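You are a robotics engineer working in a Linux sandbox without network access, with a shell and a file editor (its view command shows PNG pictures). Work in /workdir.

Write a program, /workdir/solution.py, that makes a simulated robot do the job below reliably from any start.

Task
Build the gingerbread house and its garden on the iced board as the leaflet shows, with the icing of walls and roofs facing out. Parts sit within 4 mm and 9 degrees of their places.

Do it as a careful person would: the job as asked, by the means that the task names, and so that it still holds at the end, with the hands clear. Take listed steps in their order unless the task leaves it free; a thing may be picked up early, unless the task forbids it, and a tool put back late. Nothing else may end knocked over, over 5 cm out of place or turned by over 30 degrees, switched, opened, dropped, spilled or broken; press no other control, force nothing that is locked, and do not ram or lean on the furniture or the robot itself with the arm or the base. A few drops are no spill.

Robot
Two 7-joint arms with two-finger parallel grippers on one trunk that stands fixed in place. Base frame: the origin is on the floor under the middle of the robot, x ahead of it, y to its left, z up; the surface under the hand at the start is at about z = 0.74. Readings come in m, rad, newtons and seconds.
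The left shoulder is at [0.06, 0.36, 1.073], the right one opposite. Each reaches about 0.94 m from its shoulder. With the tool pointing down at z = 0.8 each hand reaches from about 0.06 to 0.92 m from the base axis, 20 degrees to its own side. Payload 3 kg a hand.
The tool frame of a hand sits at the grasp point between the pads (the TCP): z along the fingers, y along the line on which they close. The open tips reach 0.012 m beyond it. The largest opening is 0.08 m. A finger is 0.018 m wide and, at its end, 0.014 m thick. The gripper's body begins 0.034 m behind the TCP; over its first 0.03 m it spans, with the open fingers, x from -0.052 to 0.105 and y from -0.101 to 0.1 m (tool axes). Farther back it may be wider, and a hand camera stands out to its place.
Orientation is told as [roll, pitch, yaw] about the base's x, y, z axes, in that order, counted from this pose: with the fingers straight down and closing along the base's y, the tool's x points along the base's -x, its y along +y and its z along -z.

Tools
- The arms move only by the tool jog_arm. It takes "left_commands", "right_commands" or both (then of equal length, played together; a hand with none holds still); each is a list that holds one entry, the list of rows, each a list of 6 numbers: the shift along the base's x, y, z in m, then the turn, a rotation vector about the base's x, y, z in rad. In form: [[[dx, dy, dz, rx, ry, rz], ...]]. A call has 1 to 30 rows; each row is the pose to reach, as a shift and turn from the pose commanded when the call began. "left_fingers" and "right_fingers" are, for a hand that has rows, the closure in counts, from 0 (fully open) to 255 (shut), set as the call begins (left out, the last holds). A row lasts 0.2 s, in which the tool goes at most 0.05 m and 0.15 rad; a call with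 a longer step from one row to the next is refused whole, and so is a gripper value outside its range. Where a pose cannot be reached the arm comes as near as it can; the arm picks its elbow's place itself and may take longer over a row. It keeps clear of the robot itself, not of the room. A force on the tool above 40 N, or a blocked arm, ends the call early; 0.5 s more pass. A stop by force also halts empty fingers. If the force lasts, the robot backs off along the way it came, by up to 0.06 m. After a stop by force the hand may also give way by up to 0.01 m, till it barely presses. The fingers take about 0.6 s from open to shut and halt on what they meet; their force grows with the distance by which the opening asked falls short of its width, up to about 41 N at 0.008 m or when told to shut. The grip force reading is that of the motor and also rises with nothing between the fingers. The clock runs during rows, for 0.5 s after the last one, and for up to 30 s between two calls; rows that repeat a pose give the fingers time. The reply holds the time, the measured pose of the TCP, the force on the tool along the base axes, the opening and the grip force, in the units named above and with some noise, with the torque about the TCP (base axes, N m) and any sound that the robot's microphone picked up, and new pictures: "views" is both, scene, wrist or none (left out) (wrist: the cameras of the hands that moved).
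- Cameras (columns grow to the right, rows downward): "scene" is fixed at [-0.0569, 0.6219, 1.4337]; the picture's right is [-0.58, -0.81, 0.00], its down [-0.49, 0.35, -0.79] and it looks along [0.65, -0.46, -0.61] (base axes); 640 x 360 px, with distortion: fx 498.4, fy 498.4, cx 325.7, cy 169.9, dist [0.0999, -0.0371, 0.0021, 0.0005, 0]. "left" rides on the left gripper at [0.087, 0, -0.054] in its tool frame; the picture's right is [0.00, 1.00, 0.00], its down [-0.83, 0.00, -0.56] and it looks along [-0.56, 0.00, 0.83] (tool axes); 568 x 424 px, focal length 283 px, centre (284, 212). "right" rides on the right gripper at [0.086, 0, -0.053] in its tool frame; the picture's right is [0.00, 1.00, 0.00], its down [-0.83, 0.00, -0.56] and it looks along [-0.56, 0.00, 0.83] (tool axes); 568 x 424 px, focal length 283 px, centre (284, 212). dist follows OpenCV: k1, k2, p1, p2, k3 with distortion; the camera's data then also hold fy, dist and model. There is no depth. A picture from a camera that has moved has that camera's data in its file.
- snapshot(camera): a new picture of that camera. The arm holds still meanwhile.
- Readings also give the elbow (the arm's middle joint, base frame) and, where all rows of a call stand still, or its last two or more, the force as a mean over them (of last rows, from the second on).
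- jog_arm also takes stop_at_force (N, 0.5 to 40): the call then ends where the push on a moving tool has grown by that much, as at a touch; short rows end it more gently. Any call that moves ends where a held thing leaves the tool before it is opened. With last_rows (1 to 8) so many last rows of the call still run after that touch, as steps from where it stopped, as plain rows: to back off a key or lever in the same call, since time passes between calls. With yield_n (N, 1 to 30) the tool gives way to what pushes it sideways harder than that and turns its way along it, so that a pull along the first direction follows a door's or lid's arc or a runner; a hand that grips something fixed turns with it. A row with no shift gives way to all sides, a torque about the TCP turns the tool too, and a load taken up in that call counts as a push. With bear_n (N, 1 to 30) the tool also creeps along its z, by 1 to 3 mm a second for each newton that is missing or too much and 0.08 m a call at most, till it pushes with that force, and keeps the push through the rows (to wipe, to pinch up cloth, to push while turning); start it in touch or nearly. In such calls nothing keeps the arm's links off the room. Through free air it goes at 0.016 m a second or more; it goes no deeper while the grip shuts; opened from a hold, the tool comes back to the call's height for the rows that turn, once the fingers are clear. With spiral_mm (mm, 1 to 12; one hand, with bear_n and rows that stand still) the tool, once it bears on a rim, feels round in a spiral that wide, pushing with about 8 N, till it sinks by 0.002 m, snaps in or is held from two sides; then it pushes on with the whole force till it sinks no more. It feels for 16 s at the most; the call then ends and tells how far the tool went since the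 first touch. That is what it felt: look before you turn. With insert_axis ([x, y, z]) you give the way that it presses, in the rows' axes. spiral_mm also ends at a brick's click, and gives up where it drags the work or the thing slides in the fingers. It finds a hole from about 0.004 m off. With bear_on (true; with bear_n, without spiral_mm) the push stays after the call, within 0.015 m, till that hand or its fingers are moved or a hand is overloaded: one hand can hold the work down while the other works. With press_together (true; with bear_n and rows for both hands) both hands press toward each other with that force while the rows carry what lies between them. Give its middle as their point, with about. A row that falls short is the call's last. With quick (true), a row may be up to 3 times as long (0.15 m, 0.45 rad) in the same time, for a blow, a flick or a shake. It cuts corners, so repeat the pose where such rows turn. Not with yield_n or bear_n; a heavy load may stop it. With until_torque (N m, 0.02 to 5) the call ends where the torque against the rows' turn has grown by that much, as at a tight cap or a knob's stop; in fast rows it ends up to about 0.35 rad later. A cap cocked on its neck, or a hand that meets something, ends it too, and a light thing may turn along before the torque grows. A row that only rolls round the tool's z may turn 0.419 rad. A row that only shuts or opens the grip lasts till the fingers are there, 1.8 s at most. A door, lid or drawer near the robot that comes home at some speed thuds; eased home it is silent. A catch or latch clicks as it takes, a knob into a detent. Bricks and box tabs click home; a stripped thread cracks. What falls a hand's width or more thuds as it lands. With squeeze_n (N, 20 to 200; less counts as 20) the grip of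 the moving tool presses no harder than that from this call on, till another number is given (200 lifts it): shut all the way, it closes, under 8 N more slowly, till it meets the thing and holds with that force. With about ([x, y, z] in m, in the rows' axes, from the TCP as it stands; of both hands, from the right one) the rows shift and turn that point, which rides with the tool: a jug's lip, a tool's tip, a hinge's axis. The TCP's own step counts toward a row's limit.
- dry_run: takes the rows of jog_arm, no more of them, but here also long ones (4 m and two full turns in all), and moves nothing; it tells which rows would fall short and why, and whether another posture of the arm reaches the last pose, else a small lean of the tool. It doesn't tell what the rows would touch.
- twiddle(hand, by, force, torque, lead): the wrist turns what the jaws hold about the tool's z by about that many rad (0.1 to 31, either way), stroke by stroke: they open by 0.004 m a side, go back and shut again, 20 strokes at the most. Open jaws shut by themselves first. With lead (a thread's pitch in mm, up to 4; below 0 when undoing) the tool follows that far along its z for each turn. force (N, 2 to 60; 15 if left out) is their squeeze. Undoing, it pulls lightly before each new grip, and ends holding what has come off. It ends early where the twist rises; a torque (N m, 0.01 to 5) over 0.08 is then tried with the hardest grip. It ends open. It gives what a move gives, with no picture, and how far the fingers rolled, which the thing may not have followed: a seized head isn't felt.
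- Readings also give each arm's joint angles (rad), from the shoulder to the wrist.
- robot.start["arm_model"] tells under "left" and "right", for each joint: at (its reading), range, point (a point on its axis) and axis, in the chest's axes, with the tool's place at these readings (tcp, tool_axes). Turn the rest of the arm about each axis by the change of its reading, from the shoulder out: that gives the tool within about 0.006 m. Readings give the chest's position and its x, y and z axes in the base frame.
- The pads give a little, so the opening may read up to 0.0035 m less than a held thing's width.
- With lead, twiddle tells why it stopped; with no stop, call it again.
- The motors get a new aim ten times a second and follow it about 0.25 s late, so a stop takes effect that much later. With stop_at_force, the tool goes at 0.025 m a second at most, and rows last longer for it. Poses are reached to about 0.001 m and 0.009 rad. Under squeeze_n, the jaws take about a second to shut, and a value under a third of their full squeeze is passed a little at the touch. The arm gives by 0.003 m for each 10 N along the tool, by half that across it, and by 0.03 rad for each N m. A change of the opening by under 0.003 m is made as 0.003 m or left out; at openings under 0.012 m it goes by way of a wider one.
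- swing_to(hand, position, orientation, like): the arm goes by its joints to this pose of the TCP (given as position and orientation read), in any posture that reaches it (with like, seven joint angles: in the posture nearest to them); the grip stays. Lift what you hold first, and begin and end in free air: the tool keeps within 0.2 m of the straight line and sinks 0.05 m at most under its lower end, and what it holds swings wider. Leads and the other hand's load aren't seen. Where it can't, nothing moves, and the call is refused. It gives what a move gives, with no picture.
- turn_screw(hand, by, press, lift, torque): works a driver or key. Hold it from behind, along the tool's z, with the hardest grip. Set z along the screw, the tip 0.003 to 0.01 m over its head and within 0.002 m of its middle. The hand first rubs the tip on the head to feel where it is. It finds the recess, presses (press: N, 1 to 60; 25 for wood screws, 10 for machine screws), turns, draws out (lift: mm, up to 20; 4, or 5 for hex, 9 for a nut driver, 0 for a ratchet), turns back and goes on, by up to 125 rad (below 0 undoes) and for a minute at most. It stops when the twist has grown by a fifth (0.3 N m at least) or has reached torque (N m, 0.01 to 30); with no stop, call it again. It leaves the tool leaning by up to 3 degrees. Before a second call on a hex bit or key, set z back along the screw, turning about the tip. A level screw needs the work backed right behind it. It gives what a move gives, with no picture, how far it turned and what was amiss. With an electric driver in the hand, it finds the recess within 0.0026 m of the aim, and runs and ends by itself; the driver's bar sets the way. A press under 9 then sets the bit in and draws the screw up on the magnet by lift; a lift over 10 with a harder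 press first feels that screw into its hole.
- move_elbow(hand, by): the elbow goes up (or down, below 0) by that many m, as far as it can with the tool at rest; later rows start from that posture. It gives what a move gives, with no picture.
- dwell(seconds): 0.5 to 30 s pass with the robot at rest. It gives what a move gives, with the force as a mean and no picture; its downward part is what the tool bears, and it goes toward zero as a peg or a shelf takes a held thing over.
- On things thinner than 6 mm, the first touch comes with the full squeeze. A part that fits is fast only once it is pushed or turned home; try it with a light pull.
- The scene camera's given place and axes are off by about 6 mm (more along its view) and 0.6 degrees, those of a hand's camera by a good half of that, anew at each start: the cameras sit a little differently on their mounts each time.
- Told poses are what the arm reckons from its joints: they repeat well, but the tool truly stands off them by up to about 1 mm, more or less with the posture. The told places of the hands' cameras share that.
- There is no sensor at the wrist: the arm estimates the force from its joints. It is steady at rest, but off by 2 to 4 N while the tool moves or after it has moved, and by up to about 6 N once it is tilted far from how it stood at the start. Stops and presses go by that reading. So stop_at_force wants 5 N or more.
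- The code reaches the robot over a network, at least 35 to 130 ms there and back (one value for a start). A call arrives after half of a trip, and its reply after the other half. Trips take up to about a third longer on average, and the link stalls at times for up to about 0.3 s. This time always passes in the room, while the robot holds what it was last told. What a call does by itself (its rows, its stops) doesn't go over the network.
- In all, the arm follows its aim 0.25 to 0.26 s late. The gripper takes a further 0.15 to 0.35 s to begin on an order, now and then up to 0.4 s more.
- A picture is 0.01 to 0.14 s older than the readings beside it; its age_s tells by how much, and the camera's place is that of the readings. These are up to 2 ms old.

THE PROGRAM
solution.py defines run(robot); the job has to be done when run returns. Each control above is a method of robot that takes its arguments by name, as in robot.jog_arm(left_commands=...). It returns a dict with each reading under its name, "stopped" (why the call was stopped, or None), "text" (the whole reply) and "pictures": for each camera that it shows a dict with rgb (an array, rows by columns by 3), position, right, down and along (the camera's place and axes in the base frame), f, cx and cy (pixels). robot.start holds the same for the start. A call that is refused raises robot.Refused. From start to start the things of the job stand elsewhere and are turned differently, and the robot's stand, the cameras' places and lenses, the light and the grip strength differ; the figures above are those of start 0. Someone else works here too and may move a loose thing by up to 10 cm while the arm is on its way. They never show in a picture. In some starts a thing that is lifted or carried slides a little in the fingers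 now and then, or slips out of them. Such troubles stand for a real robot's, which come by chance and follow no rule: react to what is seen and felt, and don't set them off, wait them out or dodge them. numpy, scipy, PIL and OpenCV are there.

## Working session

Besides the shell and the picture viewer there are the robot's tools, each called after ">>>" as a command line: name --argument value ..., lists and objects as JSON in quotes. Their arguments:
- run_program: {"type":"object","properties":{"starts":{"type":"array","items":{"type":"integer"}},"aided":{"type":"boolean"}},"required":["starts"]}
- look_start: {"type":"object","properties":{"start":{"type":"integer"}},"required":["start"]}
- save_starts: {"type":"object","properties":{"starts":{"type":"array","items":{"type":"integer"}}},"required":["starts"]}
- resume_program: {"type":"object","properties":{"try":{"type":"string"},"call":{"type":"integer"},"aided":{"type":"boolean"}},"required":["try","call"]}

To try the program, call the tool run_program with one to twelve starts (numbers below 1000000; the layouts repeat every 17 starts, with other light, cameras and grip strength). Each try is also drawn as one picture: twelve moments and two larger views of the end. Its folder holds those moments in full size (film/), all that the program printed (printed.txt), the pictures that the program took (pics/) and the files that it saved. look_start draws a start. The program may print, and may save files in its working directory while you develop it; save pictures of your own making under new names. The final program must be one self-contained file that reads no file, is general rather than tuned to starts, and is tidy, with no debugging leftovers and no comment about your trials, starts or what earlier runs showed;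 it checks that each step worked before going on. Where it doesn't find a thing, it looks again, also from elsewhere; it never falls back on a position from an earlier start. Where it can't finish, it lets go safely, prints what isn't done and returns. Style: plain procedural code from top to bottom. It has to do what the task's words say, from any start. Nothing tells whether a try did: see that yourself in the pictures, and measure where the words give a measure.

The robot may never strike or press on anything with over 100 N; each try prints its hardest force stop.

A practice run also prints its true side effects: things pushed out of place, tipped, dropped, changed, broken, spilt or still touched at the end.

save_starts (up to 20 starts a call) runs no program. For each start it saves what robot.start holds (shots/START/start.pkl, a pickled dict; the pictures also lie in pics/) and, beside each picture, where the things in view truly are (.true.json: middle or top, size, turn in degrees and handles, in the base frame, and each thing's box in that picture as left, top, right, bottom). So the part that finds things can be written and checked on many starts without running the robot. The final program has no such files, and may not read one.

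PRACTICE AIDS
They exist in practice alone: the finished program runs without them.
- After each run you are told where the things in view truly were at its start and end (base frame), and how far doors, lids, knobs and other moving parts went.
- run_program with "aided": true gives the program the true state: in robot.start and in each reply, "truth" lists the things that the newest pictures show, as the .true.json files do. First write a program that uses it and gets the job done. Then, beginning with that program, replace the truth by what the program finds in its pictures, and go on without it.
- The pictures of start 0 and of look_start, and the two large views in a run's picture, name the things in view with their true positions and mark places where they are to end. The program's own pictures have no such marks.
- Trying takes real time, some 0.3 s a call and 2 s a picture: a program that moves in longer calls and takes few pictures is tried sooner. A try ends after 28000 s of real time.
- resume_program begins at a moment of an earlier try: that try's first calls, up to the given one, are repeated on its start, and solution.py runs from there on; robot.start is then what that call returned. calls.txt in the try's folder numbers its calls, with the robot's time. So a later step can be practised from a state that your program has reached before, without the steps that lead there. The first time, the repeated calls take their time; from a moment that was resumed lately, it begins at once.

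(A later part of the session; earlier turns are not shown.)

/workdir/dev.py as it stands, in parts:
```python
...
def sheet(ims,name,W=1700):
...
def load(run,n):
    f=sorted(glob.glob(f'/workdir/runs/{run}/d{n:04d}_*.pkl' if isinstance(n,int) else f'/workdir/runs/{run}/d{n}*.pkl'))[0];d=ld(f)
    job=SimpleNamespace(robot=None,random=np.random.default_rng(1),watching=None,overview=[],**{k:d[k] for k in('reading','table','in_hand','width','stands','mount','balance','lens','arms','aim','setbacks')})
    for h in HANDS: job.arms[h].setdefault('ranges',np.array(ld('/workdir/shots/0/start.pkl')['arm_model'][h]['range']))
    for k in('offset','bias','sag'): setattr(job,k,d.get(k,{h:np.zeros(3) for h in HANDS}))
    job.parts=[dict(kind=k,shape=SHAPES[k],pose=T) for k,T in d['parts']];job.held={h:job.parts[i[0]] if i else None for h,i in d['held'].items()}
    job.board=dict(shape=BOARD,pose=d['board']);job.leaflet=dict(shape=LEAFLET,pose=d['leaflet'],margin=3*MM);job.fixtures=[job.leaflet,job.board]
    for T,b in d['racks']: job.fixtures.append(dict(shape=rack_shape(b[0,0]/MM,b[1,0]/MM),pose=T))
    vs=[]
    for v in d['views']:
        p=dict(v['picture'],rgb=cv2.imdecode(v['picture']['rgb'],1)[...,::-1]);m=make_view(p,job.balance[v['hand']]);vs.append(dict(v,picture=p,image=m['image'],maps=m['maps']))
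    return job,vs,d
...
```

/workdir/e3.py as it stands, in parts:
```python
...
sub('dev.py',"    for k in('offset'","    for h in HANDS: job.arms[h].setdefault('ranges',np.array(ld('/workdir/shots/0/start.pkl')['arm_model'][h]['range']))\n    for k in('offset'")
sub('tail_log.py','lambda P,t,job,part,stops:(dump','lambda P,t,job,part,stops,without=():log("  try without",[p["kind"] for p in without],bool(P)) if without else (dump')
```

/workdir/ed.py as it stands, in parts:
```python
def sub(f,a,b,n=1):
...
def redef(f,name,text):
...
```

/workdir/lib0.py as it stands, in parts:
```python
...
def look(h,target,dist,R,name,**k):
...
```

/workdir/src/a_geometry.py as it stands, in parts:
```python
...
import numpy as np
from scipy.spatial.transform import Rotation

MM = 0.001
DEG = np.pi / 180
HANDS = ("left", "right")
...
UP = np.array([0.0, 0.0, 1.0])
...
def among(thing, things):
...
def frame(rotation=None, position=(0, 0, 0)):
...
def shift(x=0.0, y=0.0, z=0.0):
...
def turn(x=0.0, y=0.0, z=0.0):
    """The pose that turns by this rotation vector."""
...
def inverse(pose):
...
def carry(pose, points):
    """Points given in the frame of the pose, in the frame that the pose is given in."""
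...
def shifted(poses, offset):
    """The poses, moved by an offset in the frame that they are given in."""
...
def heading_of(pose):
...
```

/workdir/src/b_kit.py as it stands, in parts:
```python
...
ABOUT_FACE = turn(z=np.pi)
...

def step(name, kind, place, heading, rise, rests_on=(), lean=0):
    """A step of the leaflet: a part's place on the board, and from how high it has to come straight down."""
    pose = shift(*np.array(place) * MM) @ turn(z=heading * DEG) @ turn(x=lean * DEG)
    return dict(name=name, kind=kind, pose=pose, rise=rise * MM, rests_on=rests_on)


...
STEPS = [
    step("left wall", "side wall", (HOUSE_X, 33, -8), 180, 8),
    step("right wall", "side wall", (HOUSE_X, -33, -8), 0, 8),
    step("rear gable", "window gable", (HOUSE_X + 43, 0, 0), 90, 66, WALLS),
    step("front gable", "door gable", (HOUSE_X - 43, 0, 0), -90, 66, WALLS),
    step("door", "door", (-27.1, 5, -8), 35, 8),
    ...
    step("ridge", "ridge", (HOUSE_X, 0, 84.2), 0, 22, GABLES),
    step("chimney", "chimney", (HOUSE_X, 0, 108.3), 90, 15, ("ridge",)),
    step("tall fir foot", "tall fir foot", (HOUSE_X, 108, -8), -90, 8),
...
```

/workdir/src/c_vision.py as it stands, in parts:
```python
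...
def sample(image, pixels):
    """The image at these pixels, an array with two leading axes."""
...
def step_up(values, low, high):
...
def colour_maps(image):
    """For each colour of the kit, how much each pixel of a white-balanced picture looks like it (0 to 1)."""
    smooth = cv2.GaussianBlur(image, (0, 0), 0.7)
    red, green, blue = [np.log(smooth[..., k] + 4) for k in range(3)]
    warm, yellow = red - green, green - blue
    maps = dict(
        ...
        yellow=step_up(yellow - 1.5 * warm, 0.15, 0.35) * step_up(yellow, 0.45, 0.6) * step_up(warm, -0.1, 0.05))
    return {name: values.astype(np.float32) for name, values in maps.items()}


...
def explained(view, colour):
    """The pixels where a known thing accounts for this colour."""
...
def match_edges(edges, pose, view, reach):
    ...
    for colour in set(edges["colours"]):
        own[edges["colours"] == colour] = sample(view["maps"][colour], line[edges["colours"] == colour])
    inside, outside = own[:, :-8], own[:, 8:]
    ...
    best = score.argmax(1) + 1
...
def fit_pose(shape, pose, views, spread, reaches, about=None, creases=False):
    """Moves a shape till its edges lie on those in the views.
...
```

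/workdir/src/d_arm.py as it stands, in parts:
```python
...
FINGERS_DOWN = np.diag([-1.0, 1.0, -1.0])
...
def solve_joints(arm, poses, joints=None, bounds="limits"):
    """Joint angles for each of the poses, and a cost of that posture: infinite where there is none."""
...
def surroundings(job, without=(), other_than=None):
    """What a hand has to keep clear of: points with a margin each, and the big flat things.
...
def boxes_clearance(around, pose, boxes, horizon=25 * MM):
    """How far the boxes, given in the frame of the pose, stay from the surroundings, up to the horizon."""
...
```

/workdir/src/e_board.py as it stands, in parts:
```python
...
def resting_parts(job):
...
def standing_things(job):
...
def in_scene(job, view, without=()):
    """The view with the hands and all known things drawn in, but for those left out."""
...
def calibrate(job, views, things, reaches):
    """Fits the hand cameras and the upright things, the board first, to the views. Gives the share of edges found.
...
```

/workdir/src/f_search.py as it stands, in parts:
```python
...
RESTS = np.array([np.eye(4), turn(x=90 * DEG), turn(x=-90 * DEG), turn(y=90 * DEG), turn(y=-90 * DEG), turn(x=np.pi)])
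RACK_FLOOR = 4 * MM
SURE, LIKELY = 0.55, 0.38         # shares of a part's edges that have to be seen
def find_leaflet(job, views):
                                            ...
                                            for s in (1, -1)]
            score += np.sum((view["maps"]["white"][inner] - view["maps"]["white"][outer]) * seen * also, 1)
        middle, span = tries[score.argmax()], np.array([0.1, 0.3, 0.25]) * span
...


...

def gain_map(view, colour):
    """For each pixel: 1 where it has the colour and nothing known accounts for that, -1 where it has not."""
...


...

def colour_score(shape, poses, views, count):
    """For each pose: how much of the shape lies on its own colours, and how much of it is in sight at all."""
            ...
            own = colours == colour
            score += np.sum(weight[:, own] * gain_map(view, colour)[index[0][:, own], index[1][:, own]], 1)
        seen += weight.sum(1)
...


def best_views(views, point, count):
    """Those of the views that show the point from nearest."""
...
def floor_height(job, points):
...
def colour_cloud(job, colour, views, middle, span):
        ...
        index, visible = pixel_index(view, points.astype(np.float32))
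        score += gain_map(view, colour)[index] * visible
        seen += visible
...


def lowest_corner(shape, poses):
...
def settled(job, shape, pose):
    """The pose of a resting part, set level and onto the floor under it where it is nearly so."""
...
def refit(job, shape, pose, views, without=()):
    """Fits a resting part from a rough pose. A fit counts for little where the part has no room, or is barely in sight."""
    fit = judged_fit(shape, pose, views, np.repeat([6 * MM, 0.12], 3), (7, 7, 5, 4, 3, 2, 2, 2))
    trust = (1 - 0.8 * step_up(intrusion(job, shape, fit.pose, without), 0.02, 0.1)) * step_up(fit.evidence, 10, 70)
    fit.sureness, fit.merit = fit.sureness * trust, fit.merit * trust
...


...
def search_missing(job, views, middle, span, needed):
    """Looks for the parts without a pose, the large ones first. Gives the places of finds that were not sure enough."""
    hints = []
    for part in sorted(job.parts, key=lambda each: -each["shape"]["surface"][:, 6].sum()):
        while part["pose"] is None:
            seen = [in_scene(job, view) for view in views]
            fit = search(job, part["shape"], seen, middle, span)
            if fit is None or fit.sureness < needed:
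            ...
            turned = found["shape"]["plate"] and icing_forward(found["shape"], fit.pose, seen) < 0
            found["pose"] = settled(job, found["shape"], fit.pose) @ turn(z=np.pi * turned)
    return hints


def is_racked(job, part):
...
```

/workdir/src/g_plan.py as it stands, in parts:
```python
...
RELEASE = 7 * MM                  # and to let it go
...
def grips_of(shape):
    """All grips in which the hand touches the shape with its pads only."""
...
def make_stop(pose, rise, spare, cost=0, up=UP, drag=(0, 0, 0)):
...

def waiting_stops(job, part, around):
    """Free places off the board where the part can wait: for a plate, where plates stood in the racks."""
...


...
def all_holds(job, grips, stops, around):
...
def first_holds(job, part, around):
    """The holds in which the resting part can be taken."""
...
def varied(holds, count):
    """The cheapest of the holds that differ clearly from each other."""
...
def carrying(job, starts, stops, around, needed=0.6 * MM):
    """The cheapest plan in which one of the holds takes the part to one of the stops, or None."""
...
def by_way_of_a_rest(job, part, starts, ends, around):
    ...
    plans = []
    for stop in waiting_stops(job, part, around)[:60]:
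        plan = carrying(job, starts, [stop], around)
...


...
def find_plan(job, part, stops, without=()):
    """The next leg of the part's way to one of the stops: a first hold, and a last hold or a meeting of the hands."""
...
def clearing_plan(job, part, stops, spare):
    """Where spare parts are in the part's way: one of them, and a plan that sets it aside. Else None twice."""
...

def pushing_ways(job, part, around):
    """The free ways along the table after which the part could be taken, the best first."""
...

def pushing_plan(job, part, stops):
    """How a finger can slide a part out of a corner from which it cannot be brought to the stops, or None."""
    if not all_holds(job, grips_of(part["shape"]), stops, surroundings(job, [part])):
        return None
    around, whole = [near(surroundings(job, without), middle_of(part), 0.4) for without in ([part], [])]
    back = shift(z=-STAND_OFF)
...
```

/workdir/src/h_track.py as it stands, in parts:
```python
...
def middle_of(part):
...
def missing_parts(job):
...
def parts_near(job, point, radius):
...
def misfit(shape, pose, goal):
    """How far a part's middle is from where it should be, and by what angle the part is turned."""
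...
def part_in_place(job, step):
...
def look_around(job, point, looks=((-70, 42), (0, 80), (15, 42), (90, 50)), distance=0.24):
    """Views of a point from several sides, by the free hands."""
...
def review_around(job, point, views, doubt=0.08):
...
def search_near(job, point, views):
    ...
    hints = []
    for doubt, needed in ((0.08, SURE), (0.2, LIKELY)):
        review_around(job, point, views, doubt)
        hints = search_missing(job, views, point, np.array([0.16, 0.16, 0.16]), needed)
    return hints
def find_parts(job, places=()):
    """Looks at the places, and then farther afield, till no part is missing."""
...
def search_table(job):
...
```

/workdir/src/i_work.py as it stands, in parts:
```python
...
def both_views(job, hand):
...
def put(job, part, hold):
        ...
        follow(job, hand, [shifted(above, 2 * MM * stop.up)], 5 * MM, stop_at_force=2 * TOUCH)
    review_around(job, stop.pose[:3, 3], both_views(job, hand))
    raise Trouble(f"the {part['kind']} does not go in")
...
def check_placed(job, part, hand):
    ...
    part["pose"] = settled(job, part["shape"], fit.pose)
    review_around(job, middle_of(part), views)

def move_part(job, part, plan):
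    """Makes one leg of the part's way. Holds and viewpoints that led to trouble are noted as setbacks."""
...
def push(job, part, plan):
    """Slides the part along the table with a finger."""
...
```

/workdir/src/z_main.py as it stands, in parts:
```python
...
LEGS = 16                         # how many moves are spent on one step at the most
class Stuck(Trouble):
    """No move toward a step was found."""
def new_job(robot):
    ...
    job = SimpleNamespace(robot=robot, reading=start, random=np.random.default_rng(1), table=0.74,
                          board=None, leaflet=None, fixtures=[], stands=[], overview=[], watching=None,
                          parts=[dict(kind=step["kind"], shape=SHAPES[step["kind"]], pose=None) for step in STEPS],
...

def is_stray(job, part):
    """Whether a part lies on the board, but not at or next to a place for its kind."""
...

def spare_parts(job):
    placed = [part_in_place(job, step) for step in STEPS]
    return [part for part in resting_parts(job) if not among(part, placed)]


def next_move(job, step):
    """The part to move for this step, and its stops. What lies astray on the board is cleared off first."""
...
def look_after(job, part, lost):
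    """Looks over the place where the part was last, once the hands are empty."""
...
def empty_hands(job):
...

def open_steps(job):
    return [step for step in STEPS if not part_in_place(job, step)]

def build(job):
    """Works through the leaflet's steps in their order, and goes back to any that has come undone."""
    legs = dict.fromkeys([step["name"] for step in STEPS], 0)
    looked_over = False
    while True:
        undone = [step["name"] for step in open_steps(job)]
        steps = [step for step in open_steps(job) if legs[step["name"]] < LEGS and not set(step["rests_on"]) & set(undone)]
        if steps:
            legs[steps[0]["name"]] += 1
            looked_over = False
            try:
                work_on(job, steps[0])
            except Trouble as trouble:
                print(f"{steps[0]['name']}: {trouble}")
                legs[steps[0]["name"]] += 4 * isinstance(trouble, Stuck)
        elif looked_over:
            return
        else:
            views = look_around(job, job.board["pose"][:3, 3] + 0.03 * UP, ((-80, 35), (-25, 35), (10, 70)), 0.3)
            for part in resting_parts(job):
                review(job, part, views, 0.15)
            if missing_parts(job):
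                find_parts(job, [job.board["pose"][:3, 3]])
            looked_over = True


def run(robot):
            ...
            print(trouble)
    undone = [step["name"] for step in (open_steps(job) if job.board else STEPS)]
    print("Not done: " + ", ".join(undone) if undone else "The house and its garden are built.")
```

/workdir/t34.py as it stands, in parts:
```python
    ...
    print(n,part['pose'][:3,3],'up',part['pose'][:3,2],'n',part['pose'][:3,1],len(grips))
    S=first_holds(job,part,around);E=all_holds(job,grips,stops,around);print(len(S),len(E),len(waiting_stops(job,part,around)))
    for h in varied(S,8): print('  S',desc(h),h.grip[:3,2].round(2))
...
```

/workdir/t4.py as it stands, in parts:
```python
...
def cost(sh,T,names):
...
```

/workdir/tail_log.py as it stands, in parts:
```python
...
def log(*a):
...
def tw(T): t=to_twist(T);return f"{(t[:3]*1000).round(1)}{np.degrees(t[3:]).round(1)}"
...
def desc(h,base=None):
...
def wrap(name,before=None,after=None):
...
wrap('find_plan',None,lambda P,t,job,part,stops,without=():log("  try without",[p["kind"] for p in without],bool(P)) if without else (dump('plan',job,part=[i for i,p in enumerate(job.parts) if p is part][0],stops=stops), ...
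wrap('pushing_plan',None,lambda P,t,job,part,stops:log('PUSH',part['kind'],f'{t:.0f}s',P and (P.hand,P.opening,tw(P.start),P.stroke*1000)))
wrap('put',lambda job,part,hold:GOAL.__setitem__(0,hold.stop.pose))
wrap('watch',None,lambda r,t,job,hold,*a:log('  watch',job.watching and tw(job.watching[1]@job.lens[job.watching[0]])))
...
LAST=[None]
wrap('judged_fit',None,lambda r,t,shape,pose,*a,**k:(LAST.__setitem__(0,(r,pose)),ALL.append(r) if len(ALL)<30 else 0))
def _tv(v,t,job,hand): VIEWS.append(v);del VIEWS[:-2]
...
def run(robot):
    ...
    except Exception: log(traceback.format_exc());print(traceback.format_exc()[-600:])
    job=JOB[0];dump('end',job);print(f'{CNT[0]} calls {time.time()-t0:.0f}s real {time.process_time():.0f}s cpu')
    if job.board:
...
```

```bash
cd /workdir && export OMP_NUM_THREADS=1 OPENBLAS_NUM_THREADS=1 && cat > e5.py <<'E'
from ed import *
# --- memory
sub('c','''how much each pixel of a white-balanced picture looks like it (0 to 1)."""''','''how much each pixel of a white-balanced picture looks like it (0 to 255)."""''')
sub('c','''{name: values.astype(np.float32) for name, values in maps.items()}''','''{name: np.rint(255 * values).astype(np.uint8) for name, values in maps.items()}''')
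sub('c','''own[edges["colours"] == colour] = sample(view["maps"][colour], line[edges["colours"] == colour])''','''own[edges["colours"] == colour] = sample(view["maps"][colour], line[edges["colours"] == colour]) / 255''')
sub('f','''            score += np.sum((view["maps"]["white"][inner] - view["maps"]["white"][outer]) * seen * also, 1)''','''            white = view["maps"]["white"].astype(np.int16)
            score += np.sum((white[inner] - white[outer]) * seen * also, 1)''')
redef('f','gain_map','''
def gain_at(view, colour, index, credit=0.2):
    """For these pixels: 1 where they have the colour, but only credit if a known thing accounts for it, else -1."""
    if colour not in view["gains"]:
        view["gains"][colour] = (cv2.morphologyEx(view["maps"][colour], cv2.MORPH_CLOSE, np.ones((5, 5), np.uint8)) & 254
                                 | explained(view, colour))
    code = view["gains"][colour][index]
    return np.where(code & 1, 1 + credit, 2) * (code / 255) - 1
''')
sub('f','def colour_score(shape, poses, views, count):','def colour_score(shape, poses, views, count, credit=0.2):')
sub('f','''gain_map(view, colour)[index[0][:, own], index[1][:, own]], 1)''','''gain_at(view, colour, (index[0][:, own], index[1][:, own]), credit), 1)''')
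sub('f','gain_map(view, colour)[index] * visible','gain_at(view, colour, index) * visible')
redef('f','judged_fit','''
def judged_fit(shape, pose, views, spread, reaches, credit=0.7, **options):
    """A fit, with how sure it is by edges and colours, and its merit against other fits in the same views."""
    pose, share, evidence = fit_pose(shape, pose, views, spread, reaches, **options)
    score, seen = colour_score(shape, pose[None], views, 600, credit)
    colour = step_up(score[0] / (seen[0] + 0.01), -0.4, 0.3)
    return SimpleNamespace(pose=pose, sureness=share * colour, colour=colour, views=views, evidence=evidence,
                           merit=share * colour * max(score[0], 0.01) * shape["surface"][:, 6].sum())
''')
sub('f','(7, 7, 5, 4, 3, 2, 2, 2))\n    trust','(7, 7, 5, 4, 3, 2, 2, 2), credit=0.2)\n    trust')
sub('f','''        while part["pose"] is None:
            seen = [in_scene(job, view) for view in views]
''','''        while part["pose"] is None:
            seen = seen or [in_scene(job, view) for view in views]
''')
sub('f','''    hints = []
    for part in sorted(job.parts''','''    hints, seen = [], None
    for part in sorted(job.parts''')
sub('f','''            found["pose"] = settled(job, found["shape"], fit.pose) @ turn(z=np.pi * turned)
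''','''            found["pose"] = settled(job, found["shape"], fit.pose) @ turn(z=np.pi * turned)
            seen = None
''')
# --- review
redef('h','review','''
def fit_in_place(job, part, views):
    """The fit of a resting part at its pose, in the views that show it best."""
    views = best_views([in_scene(job, view, [part]) for view in views], middle_of(part), 6)
    return max((judged_fit(part["shape"], part["pose"], views, np.repeat([spread * MM, spread * 0.015], 3), reaches)
                for spread, reaches in ((0.3, (2.5, 2, 2)), (1, (4, 3, 2, 2)))), key=lambda fit: fit.sureness)


def glance_over(job, views, doubt=0.12):
    """Notes the places of nearby parts that these views speak against, for a closer look."""
    for part in resting_parts(job):
        close = [view for view in views if np.linalg.norm(view["camera"][:3, 3] - middle_of(part)) < 0.36]
        fit = close and fit_in_place(job, part, close)
        if fit and fit.sureness < doubt and fit.evidence > 60:
            job.doubts += [middle_of(part)] * all(np.linalg.norm(middle_of(part) - place) > 0.08 for place in job.doubts)


def review(job, part, views, doubt):
    """Checks a resting part in views from all round. It gets a new pose if it has moved, and none if it is gone."""
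    shape, pose, stayed = part["shape"], part["pose"], fit_in_place(job, part, views)
    if stayed.sureness > SURE and misfit(shape, stayed.pose, pose)[0] < 1.5 * MM or stayed.evidence < 40:
        return
    starts = [stayed.pose] + [pose @ turn(x=angle * DEG) for angle in (-12, 12) if shape["plate"]]
    moved = max((refit(job, shape, start, stayed.views, [part]) for start in starts), key=lambda fit: fit.merit)
    if moved.sureness > max(SURE, stayed.sureness + 0.2) and moved.evidence > 0.7 * stayed.evidence:
        part["pose"] = settled(job, shape, moved.pose)
    elif stayed.sureness > SURE:
        part["pose"] = settled(job, shape, stayed.pose)
    elif stayed.sureness < doubt:
        part["pose"] = None
''')
redef('h','review_around','')
sub('h','''        review_around(job, point, views, doubt)
''','''        for part in parts_near(job, point, 0.15):
            review(job, part, views, doubt)
''')
sub('h','((0.08, SURE), (0.2, LIKELY))','((0.1, SURE), (0.25, LIKELY))')
sub('i','review_around(job, stop.pose[:3, 3], both_views(job, hand))','job.doubts.append(stop.pose[:3, 3])')
sub('i','review_around(job, middle_of(part), views)','glance_over(job, views)')
sub('z','overview=[], watching=None,','overview=[], doubts=[], watching=None,')
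# --- order
sub('b','''def step(name, kind, place, heading, rise, rests_on=(), lean=0):
    """A step of the leaflet: a part's place on the board, and from how high it has to come straight down."""''','''def step(name, kind, place, heading, rise, rests_on=(), lean=0, covers=()):
    """A step of the leaflet: a part's place on the board, and from how high it has to come straight down."""''')
sub('b','rests_on=rests_on)','rests_on=rests_on, needs={*rests_on, *covers})')
sub('b','15, ("ridge",)),','15, ("ridge",), covers=("left roof", "right roof")),')
redef('z','is_stray','''
def done_steps(job):
    """The parts that are in place on all that they need, by the names of their steps."""
    done = {}
    for step in STEPS:
        part = part_in_place(job, step)
        if part and step["needs"] <= set(done):
            done[step["name"]] = part
    return done


def ready_steps(job):
    """The steps that are not done, but could be."""
    done = set(done_steps(job))
    return [step for step in STEPS if step["name"] not in done and step["needs"] <= done]


def is_stray(job, part):
    """Whether a spare part lies on the board, but not next to a place that is ready for it."""
    return floor_height(job, middle_of(part)) > job.table and not any(
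        misfit(part["shape"], part["pose"], job.board["pose"] @ step["pose"])[0] < 8 * MM
        for step in ready_steps(job) if step["kind"] == part["kind"])
''')
redef('z','spare_parts','''
def spare_parts(job):
    return [part for part in resting_parts(job) if not among(part, done_steps(job).values())]
''')
redef('z','open_steps','')
redef('z','work_on','''
def make_room(job, part, stops):
    """Where no way leads to the stops: sets a neighbour aside, or brings the part out into the open."""
    other, plan = clearing_plan(job, part, stops, spare_parts(job))
    if plan:
        return carry_out(job, other, plan)
    if all_holds(job, grips_of(part["shape"]), stops, surroundings(job, [part])):
        plan = opening_plan(job, part)
        if plan:
            return carry_out(job, part, plan)
        plan = pushing_plan(job, part)
        if plan:
            push(job, part, plan)
            return look_after(job, part, True)
    look_after(job, part, False)
    raise Stuck(f"no way was found to move the {part['kind']}")


def carry_out(job, part, plan):
    """Moves the part by the plan. After trouble in which something may have moved, the place is looked over again."""
    try:
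        move_part(job, part, plan)
    except Trouble as trouble:
        print(trouble)
        if not (isinstance(trouble, Blocked) or any(job.held.values())):
            look_after(job, part, isinstance(trouble, Dropped))


def work_on(job, step):
    """One move toward the step."""
    if missing_parts(job) and not any(job.held.values()):
        find_parts(job, [job.board["pose"][:3, 3]])
    part, stops = next_move(job, step)
    plan = find_plan(job, part, stops)
    if plan:
        carry_out(job, part, plan)
    elif any(job.held.values()):
        empty_hands(job)
        look_after(job, part, True)
    else:
        make_room(job, part, stops)
''')
redef('z','build','''
def build(job):
    """Works through the leaflet's steps in their order, and goes back to any that has come undone."""
    legs = dict.fromkeys([step["name"] for step in STEPS], 0)
    looked_over = False
    while True:
        steps = [step for step in ready_steps(job) if legs[step["name"]] < LEGS]
        try:
            if job.doubts:
                find_parts(job, [job.doubts.pop(0)])
            elif steps:
                legs[steps[0]["name"]] += 1
                looked_over = False
                work_on(job, steps[0])
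            elif looked_over:
                return
            else:
                looked_over = True
                looks = (-80, 35), (-25, 35), (10, 70)
                glance_over(job, look_around(job, job.board["pose"][:3, 3] + 0.03 * UP, looks, 0.26), 0.4)
        except Trouble as trouble:
            print(trouble)
            if isinstance(trouble, Stuck):
                legs[steps[0]["name"]] += 4
''')
sub('z','''[step["name"] for step in (open_steps(job) if job.board else STEPS)]''','''[step["name"] for step in STEPS if not (job.board and step["name"] in done_steps(job))]''')
# --- relocation
redef('g','waiting_stops','''
def table_stops(job, shape, rest, around):
    """Free places on the table for the shape, turned like rest but for its heading. The roomiest come first."""
    spots = job.random.uniform((-0.14, -0.45, -np.pi), (0.05, 0.45, np.pi), (200, 3))
    poses = np.array([job.board["pose"] @ shift(x, y) @ turn(z=yaw) @ rest @ shift(*-shape["middle"])
                      for x, y, yaw in spots if abs(y) > 0.18])
    poses[:, 2, 3] += job.table - lowest_corner(shape, poses)
    gaps = [boxes_clearance(without_floor(around), pose, shape["box"][None], 60 * MM) for pose in poses]
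    return [make_stop(poses[k], 0, RELEASE, 20 * (60 * MM - gaps[k])) for k in np.argsort(gaps)[::-1] if gaps[k] > 15 * MM]


def waiting_stops(job, part, around):
    """Free places off the board where the part can wait: for a plate, where plates stood in the racks."""
    shape = part["shape"]
    if not shape["plate"]:
        return table_stops(job, shape, turn(x=-90 * DEG) if part["kind"] == "roof" else np.eye(4), around)[:60]
    poses = [stand @ shift(x=along * MM) @ facing for stand in job.stands for along in (0, -12, 12)
             for facing in (np.eye(4), ABOUT_FACE)]
    body = shape["box"][None] + ((0, 0, 10 * MM), (0, 0, 0))
    return [make_stop(pose, 8 * MM, RELEASE) for pose in poses
            if boxes_clearance(without_floor(around), pose, body) > 1.5 * MM][:60]


def without_floor(around):
    return SimpleNamespace(**{**vars(around), "table": -1})
''')
sub('g','waiting_stops(job, part, around)[:60]:','waiting_stops(job, part, around):')
sub('g','''def pushing_ways(''','''def opening_plan(job, part):
    """A plan that lays the part down in the open, on its lowest side, or None."""
    shape, around = part["shape"], surroundings(job, [part])
    rests = RESTS[1:3] if shape["plate"] or part["kind"] == "roof" else RESTS
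    rest = max(rests, key=lambda each: each[2, :3] @ part["pose"][2, :3])
    return carrying(job, first_holds(job, part, around), table_stops(job, shape, rest, around)[:25], around)


def pushing_ways(''')
sub('g','''def pushing_plan(job, part, stops):
    """How a finger can slide a part out of a corner from which it cannot be brought to the stops, or None."""
    if not all_holds(job, grips_of(part["shape"]), stops, surroundings(job, [part])):
        return None
''','''def pushing_plan(job, part):
    """How a finger can slide a part out of a corner in which it cannot be taken, or None."""
''')
sub('tail_log.py',"lambda P,t,job,part,stops:log('PUSH'","lambda P,t,job,part:log('PUSH'")
sub('tail_log.py',"wrap('put',","""wrap('opening_plan',None,lambda P,t,job,part:log('OPEN',part['kind'],f'{t:.0f}s',P and (desc(P.first),desc(P.last),tw(P.last.stop.pose))))
wrap('glance_over',None,lambda r,t,job,*a:job.doubts and log('  DOUBTS',job.doubts,f'{t:.0f}s'))
wrap('put',""")
sub('tail_log.py',"{time.process_time():.0f}s cpu'","{time.process_time():.0f}s cpu {__import__(\"resource\").getrusage(0).ru_maxrss>>10}MB'")
sub('dev.py','watching=None,overview=[],','watching=None,overview=[],doubts=[],')
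E
python e5.py; grep -n '"maps"\]' src/*.py; sed -n 60,199p src/e_board.py
```

```text
src/c_vision.py:160:        own[edges["colours"] == colour] = sample(view["maps"][colour], line[edges["colours"] == colour]) / 255
src/f_search.py:28:            white = view["maps"]["white"].astype(np.int16)
src/f_search.py:42:        view["gains"][colour] = (cv2.morphologyEx(view["maps"][colour], cv2.MORPH_CLOSE, np.ones((5, 5), np.uint8)) & 254
    choices = []
    for k in np.argsort(cost)[:np.isfinite(cost).sum()]:
        if len(choices) >= 40 or (len(choices) >= 4 and cost[k] > min(choices)[0]):
            break
        if all(min(boxes_clearance(zone, tools[k], boxes), links_clearance(zone, balls[k])) > 20 * MM
               for zone in (around, *keep_off)):
            hidden = 0 if points is None else hidden_share(job, cameras.poses[k], points, blockers)
            choices.append((cost[k] + 3 * hidden, k))
    return any(try_travel(job, hand, tools[k], FULL_OPENING) for _, k in sorted(choices)[:8])


def look_at(job, hand, target, heading, dip, distance):
    """A view of the target from about that direction and distance, or None if the hand can get nowhere near."""
    cameras = cameras_around(target, distance * np.array([0.85, 1, 1.2, 1.45]))
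    along = np.array([np.cos(heading) * np.cos(dip), np.sin(heading) * np.cos(dip), -np.sin(dip)])
    cost = 3 * np.linalg.norm(cameras.along - along, axis=1) + 2 * np.abs(np.log(cameras.distance / distance))
    return take_view(job, hand) if aim_camera(job, hand, cameras, cost) else None


def spot_board(views, height):
    """The board's rough pose, from the dark lines of its slots and rim, and how well they match (0 to 1)."""
    def dark_lines(gray):
        lines = cv2.morphologyEx(gray, cv2.MORPH_CLOSE, np.ones((7, 7), np.uint8)) - gray
        return cv2.GaussianBlur(np.minimum(lines, 0.6), (0, 0), 1.5), cv2.GaussianBlur(gray, (0, 0), 1.5)

    cell = 2.5 * MM
    ground = np.stack(np.meshgrid(np.arange(0.15, 1.15, cell), np.arange(-0.7, 0.7, cell), height), -1)[:, :, 0]
    maps = []
    for view in views:
        gray = np.log(cv2.GaussianBlur(view["image"].min(2), (0, 0), 0.6) + 20)
        maps.append(dark_lines(sample(gray, project(view, ground))))
    patch = np.stack(np.meshgrid(np.arange(-60, 61) * cell, np.arange(-70, 71) * cell, 0), -1)[:, :, 0]
    best = (-1, None)
    for yaw in np.arange(-180, 180, 6) * DEG:
        local = carry(turn(z=-yaw), patch)
        icing = distance_from(BOARD, np.eye(4), local - (0, 0, 2 * MM)) < 0
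        rim = (np.abs(local[..., :2]) < BOARD["box"][1, :2] + 2 * MM).all(-1)
        model = dark_lines(np.where(icing, 1.2, np.where(rim, 0, 0.7)).astype(np.float32))
        scores = [sum(cv2.matchTemplate(seen, part, cv2.TM_CCOEFF_NORMED) for seen, part in zip(both, model)) / 2
                  for both in maps]
        score = np.sum([cv2.dilate(np.clip(each, 0, 1), np.ones((5, 5), np.uint8)) ** 3 for each in scores], 0)
        row, column = np.unravel_index(cv2.GaussianBlur(score, (0, 0), 1.5).argmax(), score.shape)
        if score[row, column] > best[0]:
            best = (score[row, column], shift(*ground[row + 70, column + 60]) @ turn(z=yaw))
    return best[1], min(best[0] ** (1 / 3), 1)


def white_balance(views, board):
    """Gains for red, green and blue that make the board's icing white."""
    icing = carry(board, BOARD["surface"][BOARD["surface"][:, 2] > -1e-6, :3])
    colours = []
    for view in views:
        index, seen = pixel_index(with_known(view, view["hands"]), icing)
        colours.append(view["picture"]["rgb"][index][seen])
    colours = np.vstack(colours).astype(float) + 1
    colours = colours[(colours.max(1) < 250) & (colours[:, 1] >= np.percentile(colours[:, 1], 25))]
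    return np.median(colours[:, 1:2] / colours, 0) if len(colours) else np.ones(3)


def calibrate(job, views, things, reaches):
    """Fits the hand cameras and the upright things, the board first, to the views. Gives the share of edges found.

    A camera sits off on its mount, an arm stands off its told poses, and it does so a little more in each view."""
    spread = np.array([(0.05, 0.05, 0.05, 0.001, 0.001, 0.05)] + [(0.003, 0.003, 0.001, 0.02, 0.003, 0.03)] * len(things[1:])
                      + [np.repeat(pair, 3) for pair in [(6 * MM, 0.01)] * 2 + [(0.6 * MM, 1e-6)] * 2
                         + [(0.4 * MM, 0.0007)] * len(views)])
    twists = np.zeros(spread.shape)
    mounts, offsets, sags = len(things) + np.array([0, 2, 4])
    twists[mounts:offsets] = [to_twist(job.mount[hand]) for hand in HANDS]
    twists[offsets:sags, :3] = [job.offset[hand] for hand in HANDS]
    starts = [thing["pose"] for thing in things]
    for count, reach in enumerate(reaches):
        rows = []
        for k, view in enumerate(views):
            side = HANDS.index(view["hand"])
            view["camera"] = (shifted(view["told"], twists[offsets + side, :3]) @ from_twist(twists[sags + k])
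                              @ from_twist(twists[mounts + side]))
            if count % 3 == 0:
                seen = in_scene(job, view, [job.leaflet])
                view["edges"] = [visible_edges(thing["shape"], thing["pose"], seen) for thing in things]
            for j, (thing, edges) in enumerate(zip(things, view["edges"])):
                points, gradient, misses, weights, _ = match_edges(edges, thing["pose"], view, reach)
                effect = np.zeros((len(points), *twists.shape), np.float32)
                effect[:, j] = motion_effect(points, gradient, thing["pose"])
                effect[:, mounts + side] = effect[:, sags + k] = -motion_effect(points, gradient, view["camera"])
                effect[:, offsets + side, :3] = -gradient
                rows.append((effect.reshape(len(points), twists.size), misses, weights * edges["telling"]))
        effect, misses, weights = [np.concatenate(column) for column in zip(*rows)]
        twists += robust_solve(effect, misses, weights, twists.ravel(), spread.ravel(), max(reach / 4, 0.6)).reshape(-1, 6)
        for thing, start, twist in zip(things, starts, twists):
            thing["pose"] = start @ from_twist(twist)
    share = np.mean((weights > 0.2) & (np.abs(misses) < 1)) if len(misses) else 0
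    if share > 0.4:
        job.table = things[0]["pose"][2, 3] - BOARD_HEIGHT
        for side, hand in enumerate(HANDS):
            job.mount[hand], job.offset[hand] = from_twist(twists[mounts + side]), twists[offsets + side, :3]
            tie_tool_to_camera(job, hand, [view for view in views if view["hand"] == hand])
    return share


def tie_tool_to_camera(job, hand, views):
    """Finds the camera's place on the tool, and the bias by which the tool's readings agree with the camera's."""
    if len(views) > 3:
        effect = np.vstack([np.c_[view["told_tool"][:3, :3], np.eye(3)] for view in views])
        gaps = np.concatenate([(view["told"] - view["told_tool"])[:3, 3] for view in views])
        job.lens[hand][:3, 3], bias = np.linalg.lstsq(effect, gaps, rcond=None)[0].reshape(2, 3)
        job.aim[hand] = shifted(job.aim[hand], bias + job.offset[hand] - job.bias[hand])
        job.bias[hand] = bias + job.offset[hand]


def find_board(job):
    """Finds the board and calibrates the hand cameras on it."""
    views = [make_view(picture) for picture in job.robot.start["pictures"].values()]
    table = job.table
    for attempt in range(4):
        board, likeness = spot_board(views, table + BOARD_HEIGHT)
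        if likeness > 0.45 or attempt:
            job.leaflet = dict(shape=LEAFLET, pose=board @ LEAFLET_BOUND, margin=10 * MM)
            job.fixtures = [job.leaflet]
            close = []
            for hand in HANDS:
                for ahead, heading, dip, distance in ((0, 0, 55, 0.33), (0, -50, 45, 0.3), (-0.03, -90, 62, 0.28),
                                                      (-0.03, 0, 85, 0.27), (-0.02, 35, 50, 0.27)):
                    target = board[:3, 3] + (ahead, 0, 0)
                    close.append(look_at(job, hand, target, SIDE[hand] * heading * DEG, dip * DEG, distance))
                park(job, hand)
            close = [view for view in close if view]
            if len(close) > 5:
                board = spot_board(close, table + BOARD_HEIGHT)[0]
                job.balance = {hand: white_balance([v for v in close if v["hand"] == hand], board) for hand in HANDS}
                close = [view | make_view(view["picture"], job.balance[view["hand"]]) for view in close]
                board = dict(shape=BOARD, pose=board)
                if calibrate(job, close, [board], (16, 16, 12, 12, 8, 5, 3, 2.5, 2.5)) > 0.5:
                    job.board = board
                    job.fixtures.append(board)
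                    return close
        wide = [look_at(job, hand, np.array([0.6, SIDE[hand] * (0.15 + 0.1 * attempt), table]), 0, 60 * DEG, 0.45)
                for hand in HANDS]
        views = [view for view in wide if view] or views
    raise Trouble("the board was not found")
```

```bash
cd /workdir && export OMP_NUM_THREADS=1 OPENBLAS_NUM_THREADS=1 && python - <<'E'
from ed import *
import scipy;print(scipy.__version__)
sub('a','from scipy.spatial','from scipy import sparse\nfrom scipy.spatial')
sub('e','''                effect = np.zeros((len(points), *twists.shape), np.float32)''','''                effect = np.zeros((len(points), *twists.shape))''')
sub('e','''rows.append((effect.reshape(len(points), twists.size), misses, weights * edges["telling"]))
        effect, misses, weights = [np.concatenate(column) for column in zip(*rows)]''','''effects.append(sparse.csr_array(effect.reshape(len(points), twists.size)))
                rows.append((misses, weights * edges["telling"]))
        effect, (misses, weights) = sparse.vstack(effects), np.hstack(rows)''')
sub('e','''        rows = []
''','''        effects, rows = [], []
''')
E
cat > t36.py <<'E'
from dev import *
import resource
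rss=lambda:resource.getrusage(0).ru_maxrss>>10
print(rss())
job,vs,d=load('018_start104','0070_calib');print(len(vs),rss())
for v in vs: v['camera']=shifted(v['told'],job.offset[v['hand']])@job.mount[v['hand']]
t=time.time();print(calibrate(job,vs,[job.board]+[p for p in job.parts if is_racked(job,p)],(4,3,3,2,2,2)),time.time()-t,rss(),tw(job.board['pose']))
old=[p['pose'] for p in job.parts]
for p in job.parts: p['pose']=None
job.fixtures=job.fixtures[:2];job.overview=vs[10:]+vs[:10:3]
t=time.time();search_table(job);print(time.time()-t,rss(),[p['kind'] for p in missing_parts(job)])
E
python t36.py
```

```text
1.16.1
105
20 223
0.7533958429890548 2.601515769958496 254 [620.8  99.4 761.5][-0.   0.  -0.1]
32.59838032722473 310 ['door']
```

```bash
cd /workdir && export OMP_NUM_THREADS=1 OPENBLAS_NUM_THREADS=1 && cat > ks.py <<'E'
# kinematic drop test: python ks.py first last [kinds]
exec(open('/workdir/dev.py').read())
import sys,os,traceback
V=int(os.environ.get('V',0))
BASES=['014_start0','014_start9','014_start14','014_start22','014_start36','018_start104']+os.environ.get('B','').split()
class Fake:
    Refused=KeyError
    def __init__(s,job): s.job=job;s.cmd=dict(job.aim);s.w=dict.fromkeys(HANDS,0);s.r=dict(job.reading,stopped=None);s.t=0
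    def setp(s,h,T,J):
        s.r[h+'_position']=T[:3,3]-s.job.bias[h];s.r[h+'_orientation']=Rotation.from_matrix(T[:3,:3]@FINGERS_DOWN).as_euler('xyz');s.r[h+'_joint angles']=J
    def jog_arm(s,**k):
        h='left' if 'left_commands' in k else 'right';c=s.cmd[h];J=np.array(s.r[h+'_joint angles']);rows=np.array(k[h+'_commands'][0]);s.t+=.2*len(rows)+.7
        for r in rows[np.unique(np.linspace(len(rows)-1,0,max(1,int(np.linalg.norm(rows[-1]*(30,30,30,4,4,4))))).astype(int))]:
            T=frame((turn(*r[3:])@c)[:3,:3],c[:3,3]+r[:3]);J2,cost=solve_joints(s.job.arms[h],T[None],J[None],'ranges')
            if not np.isfinite(cost[0]): break
            J=J2[0];s.cmd[h]=T;s.setp(h,T,J)
        if h+'_fingers' in k: s.r[h+'_opening']=max(.08*(1-k[h+'_fingers']/255),s.w[h]);s.r[h+'_grasp_force']=5
        return dict(s.r)
    def dry_run(s,**k): return dict(text='')
    def swing_to(s,hand,like,**k): s.r[hand+'_joint angles']=like;return dict(s.r)
def take_view(job,hand): job.robot.t+=1;return {}
def in_scene(job,v,w=()): return v
def on_board(job,v): return dict(sag=np.zeros(3))
def tracked_fit(job,shape,pose,*a): return SimpleNamespace(pose=pose,sureness=1,evidence=100,colour=1)
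def glance_over(*a): pass
def look_after(job,part,lost): job.robot.t+=80
def find_parts(job,p): pass
EV=[]
def wrap(name,before=None,after=None):
    f=globals()[name]
    def g(*a,**k):
        if before: before(*a,**k)
        r=f(*a,**k)
        if after: after(r,*a,**k)
        return r
    globals()[name]=g
wrap('close_on',lambda job,part,hold,tool:job.robot.w.__setitem__(hold.hand,hold.width))
wrap('let_go',lambda job,hand,*a:job.robot.w.__setitem__(hand,0))
def _m(job,part,P):
    EV.append(('' if part is PART[0] else part['kind']+':')+P.first.hand[0]+f'{P.first.width*1e3:.0f}'+('>put' if P.last and floor_height(job,P.last.stop.pose[:3,3])>job.table else '>rest' if P.last else '>meet')+(f"(g{min(h.gap for h in(P.first,P.last) if hasattr(h,'gap'))*1e3:.0f})" if hasattr(P.first,'gap') else ''))
    if V: print(desc(P.first) if hasattr(P.first,'stop') else '',P.last and desc(P.last))
wrap('move_part',_m)
wrap('push',lambda *a:EV.append('push'));wrap('set_down',lambda *a:EV.append('setdown'))
_p=print
def print(*a,**k): EV.append('!'+str(a[0])[:40]) if a and isinstance(a[0],Trouble) else _p(*a,**k)
PART=[None]
def settle(job,part,xy,rng):
    sh=part['shape'];P=np.vstack([carry(t['pose'],t['shape']['skin']) for t in standing_things(job) if t is not part]);H=np.full((400,400),job.table,np.float32)
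    ij=np.rint((P[:,:2]-xy)/.002+200).astype(int);ok=((ij>=0)&(ij<400)).all(1);np.maximum.at(H,tuple(ij[ok].T),P[ok,2]);H=cv2.dilate(H,np.ones((2,2),np.uint8))
    S=sh['skin'][::3]-sh['middle'];R=(turn(z=rng.uniform(0,6.28))@RESTS[rng.choice([1,2] if sh['plate'] or part['kind']=='roof' else 6)])[:3,:3];xy0=xy;xy=xy.copy()
    def z(R,xy):
        p=S@R.T;ij=np.clip(np.rint((p[:,:2]+xy-xy0)/.002+200).astype(int),0,399);return (H[tuple(ij.T)]-p[:,2]).max()
    b=z(R,xy)
    for sc in np.geomspace(.3,.005,500):
        R2=turn(*rng.normal(0,sc,2),0)[:3,:3]@R;xy2=xy+rng.normal(0,sc*.004,2);c=z(R2,xy2)
        if c<b-2e-5: R,b,xy=R2,c,xy2
    return frame(R,np.r_[xy,b])@shift(*-sh['middle'])
def setup(seed,kinds=None):
    rng=np.random.default_rng(seed);base=BASES[rng.integers(len(BASES))]
    job,_,d=load(base,os.path.basename(sorted(glob.glob(f'runs/{base}/d*_plan.pkl'))[0])[1:-4]);job.setbacks={h:[] for h in HANDS}
    n=rng.choice([i for i,s in enumerate(STEPS) if not kinds or any(k in s['kind'] for k in kinds)])
    for i,st in enumerate(STEPS):
        goal=job.board['pose']@st['pose']
        part=min([p for p in job.parts if p['kind']==st['kind'] and 'done' not in p],key=lambda p:np.linalg.norm((p['pose']-goal)[:3,3]-(0,np.sign(st['pose'][1,3]),0)))
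        if part['shape']['plate']: job.stands.append(shift(*part['pose'][:2,3],job.table+RACK_FLOOR)@turn(z=heading_of(part['pose'])))
        if i==n: break
        part['pose']=goal;part['done']=1
    if not os.environ.get('NODROP'):
        xy=part['pose'][:2,3]+rng.uniform(0,1)*(goal-part['pose'])[:2,3]+rng.normal(0,.03,2);part['pose']=settled(job,part['shape'],settle(job,part,xy,rng))
    job.robot=Fake(job);PART[0]=part
    return job,part,st,base
if __name__=='__main__':
  seeds=range(int(sys.argv[1]),int(sys.argv[2])) if sys.argv[1].isdigit() else map(int,sys.argv[2].split(','))
  for seed in seeds:
    job,part,st,base=setup(seed,sys.argv[3].split(',') if len(sys.argv)>3 else None);EV.clear();t=time.time();m=carry(inverse(job.board['pose']),middle_of(part))*1e3
    tilt=np.degrees(np.arccos(np.abs(part['pose'][2,:3]).max()))
    for leg in range(8):
        if st['name'] in done_steps(job): break
        try: work_on(job,st)
        except Stuck as e: EV.append('STUCK');break
        except Trouble as e: EV.append('!'+str(e)[:40])
        except Exception: _p(traceback.format_exc());break
    _p(seed,base[9:],'OK  ' if st['name'] in done_steps(job) else 'FAIL',st['name'],m.round().astype(int),f't{tilt:.0f}',*EV,f'{time.time()-t:.0f}s',flush=True)
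E
(timeout 560 python ks.py 0 20 > o1.txt 2>&1 & timeout 560 python ks.py 20 40 > o2.txt 2>&1; wait); cat o1.txt o2.txt | cut -c1-220
```

```text
0 104 OK   short fir tip [ 128 -307   -5] t0 r50>meet(g3) l32>put 8s
1 14 OK   tall fir foot [45 86  3] t0 push l30>rest(g1) !the left hand finds no way setdown l48>rest(g1) l6>put(g8) 207s
20 104 OK   left roof [ -9 221  30] t0 l62>meet(g7) r22>put 12s
21 9 FAIL right red gumdrop [-124 -108  -10] t37 STUCK 8s
22 36 OK   right roof [-121 -250  -12] t0 l62>meet(g4) r22>put 8s
23 0 FAIL left red gumdrop [  0 113   3] t32 STUCK 9s
24 14 OK   right roof [ -88 -176    1] t15 l22>put(g8) 9s
25 22 OK   front gable [122 177  -2] t9 l65>meet(g6) r6>meet l6>put 145s
26 104 FAIL tall fir foot [ 90 363  -2] t25 STUCK 50s
27 0 FAIL left red gumdrop [ 86 282 -14] t19 STUCK 11s
```

```bash
cd /workdir && export OMP_NUM_THREADS=1 OPENBLAS_NUM_THREADS=1 && cat > t37.py <<'E'
__name__='x';exec(open('ks.py').read())
def plot(job,part,c,k=2600):
    im=np.full((520,560,3),255,np.uint8)
    for th in standing_things(job):
        p=carry(th['pose'],th['shape']['skin'])
        for q in p[np.argsort(p[:,2])]:
            h=min((q[2]-.74)/.12,1);cv2.circle(im,(int(280-(q[1]-c[1])*k),int(260-(q[0]-c[0])*k)),1,(255,0,255) if th is part else (int(255*h),120,int(255*(1-h))),-1)
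    return im
ims=[]
for seed in map(int,sys.argv[1].split(',')):
    job,part,st,base=setup(seed,sys.argv[2].split(',') if len(sys.argv)>2 else None);ims.append(plot(job,part,middle_of(part)))
    _,stops=next_move(job,st);around=surroundings(job,[part]);grips=grips_of(part['shape'])
    S=first_holds(job,part,around);E=all_holds(job,grips,stops,around);_p(seed,part['kind'],'up',part['pose'][:3,2],len(grips),'S',len(S),'E',len(E),'ways',len(pushing_ways(job,part,around)))
    for h in varied(S,3): _p('  S',desc(h),h.grip[:3,2].round(2))
sheet(ims,'a')
E
python t37.py 21,23,27,26,1,25
```

```text
21 red gumdrop up [-0.19  -0.567 -0.802] 480 S 0 E 12 ways 0
23 red gumdrop up [-0.203 -0.852 -0.482] 480 S 0 E 8 ways 0
27 red gumdrop up [-0.421 -0.904 -0.075] 480 S 0 E 8 ways 0
26 tall fir foot up [-0.915  0.403  0.003] 1460 S 0 E 316 ways 0
1 tall fir foot up [-0.989 -0.145 -0.   ] 1460 S 0 E 314 ways 9
25 door gable up [-0.018  0.996 -0.092] 1957 S 22 E 371 ways 3
  S l w65 p[52 -8 30] z[-0.14 -0.09 -0.99] c2.1 g5.6 s0.0 [ 0.  1. -0.]
  S l w65 p[ 56 -10  30] z[ 0.12 -0.14 -0.98] c2.3 g7.0 s0.0 [ 0.25  0.97 -0.05]
  S l w34 p[30 -8 18] z[-0.14 -0.09 -0.99] c2.8 g0.9 s0.0 [-0.  1. -0.]
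```

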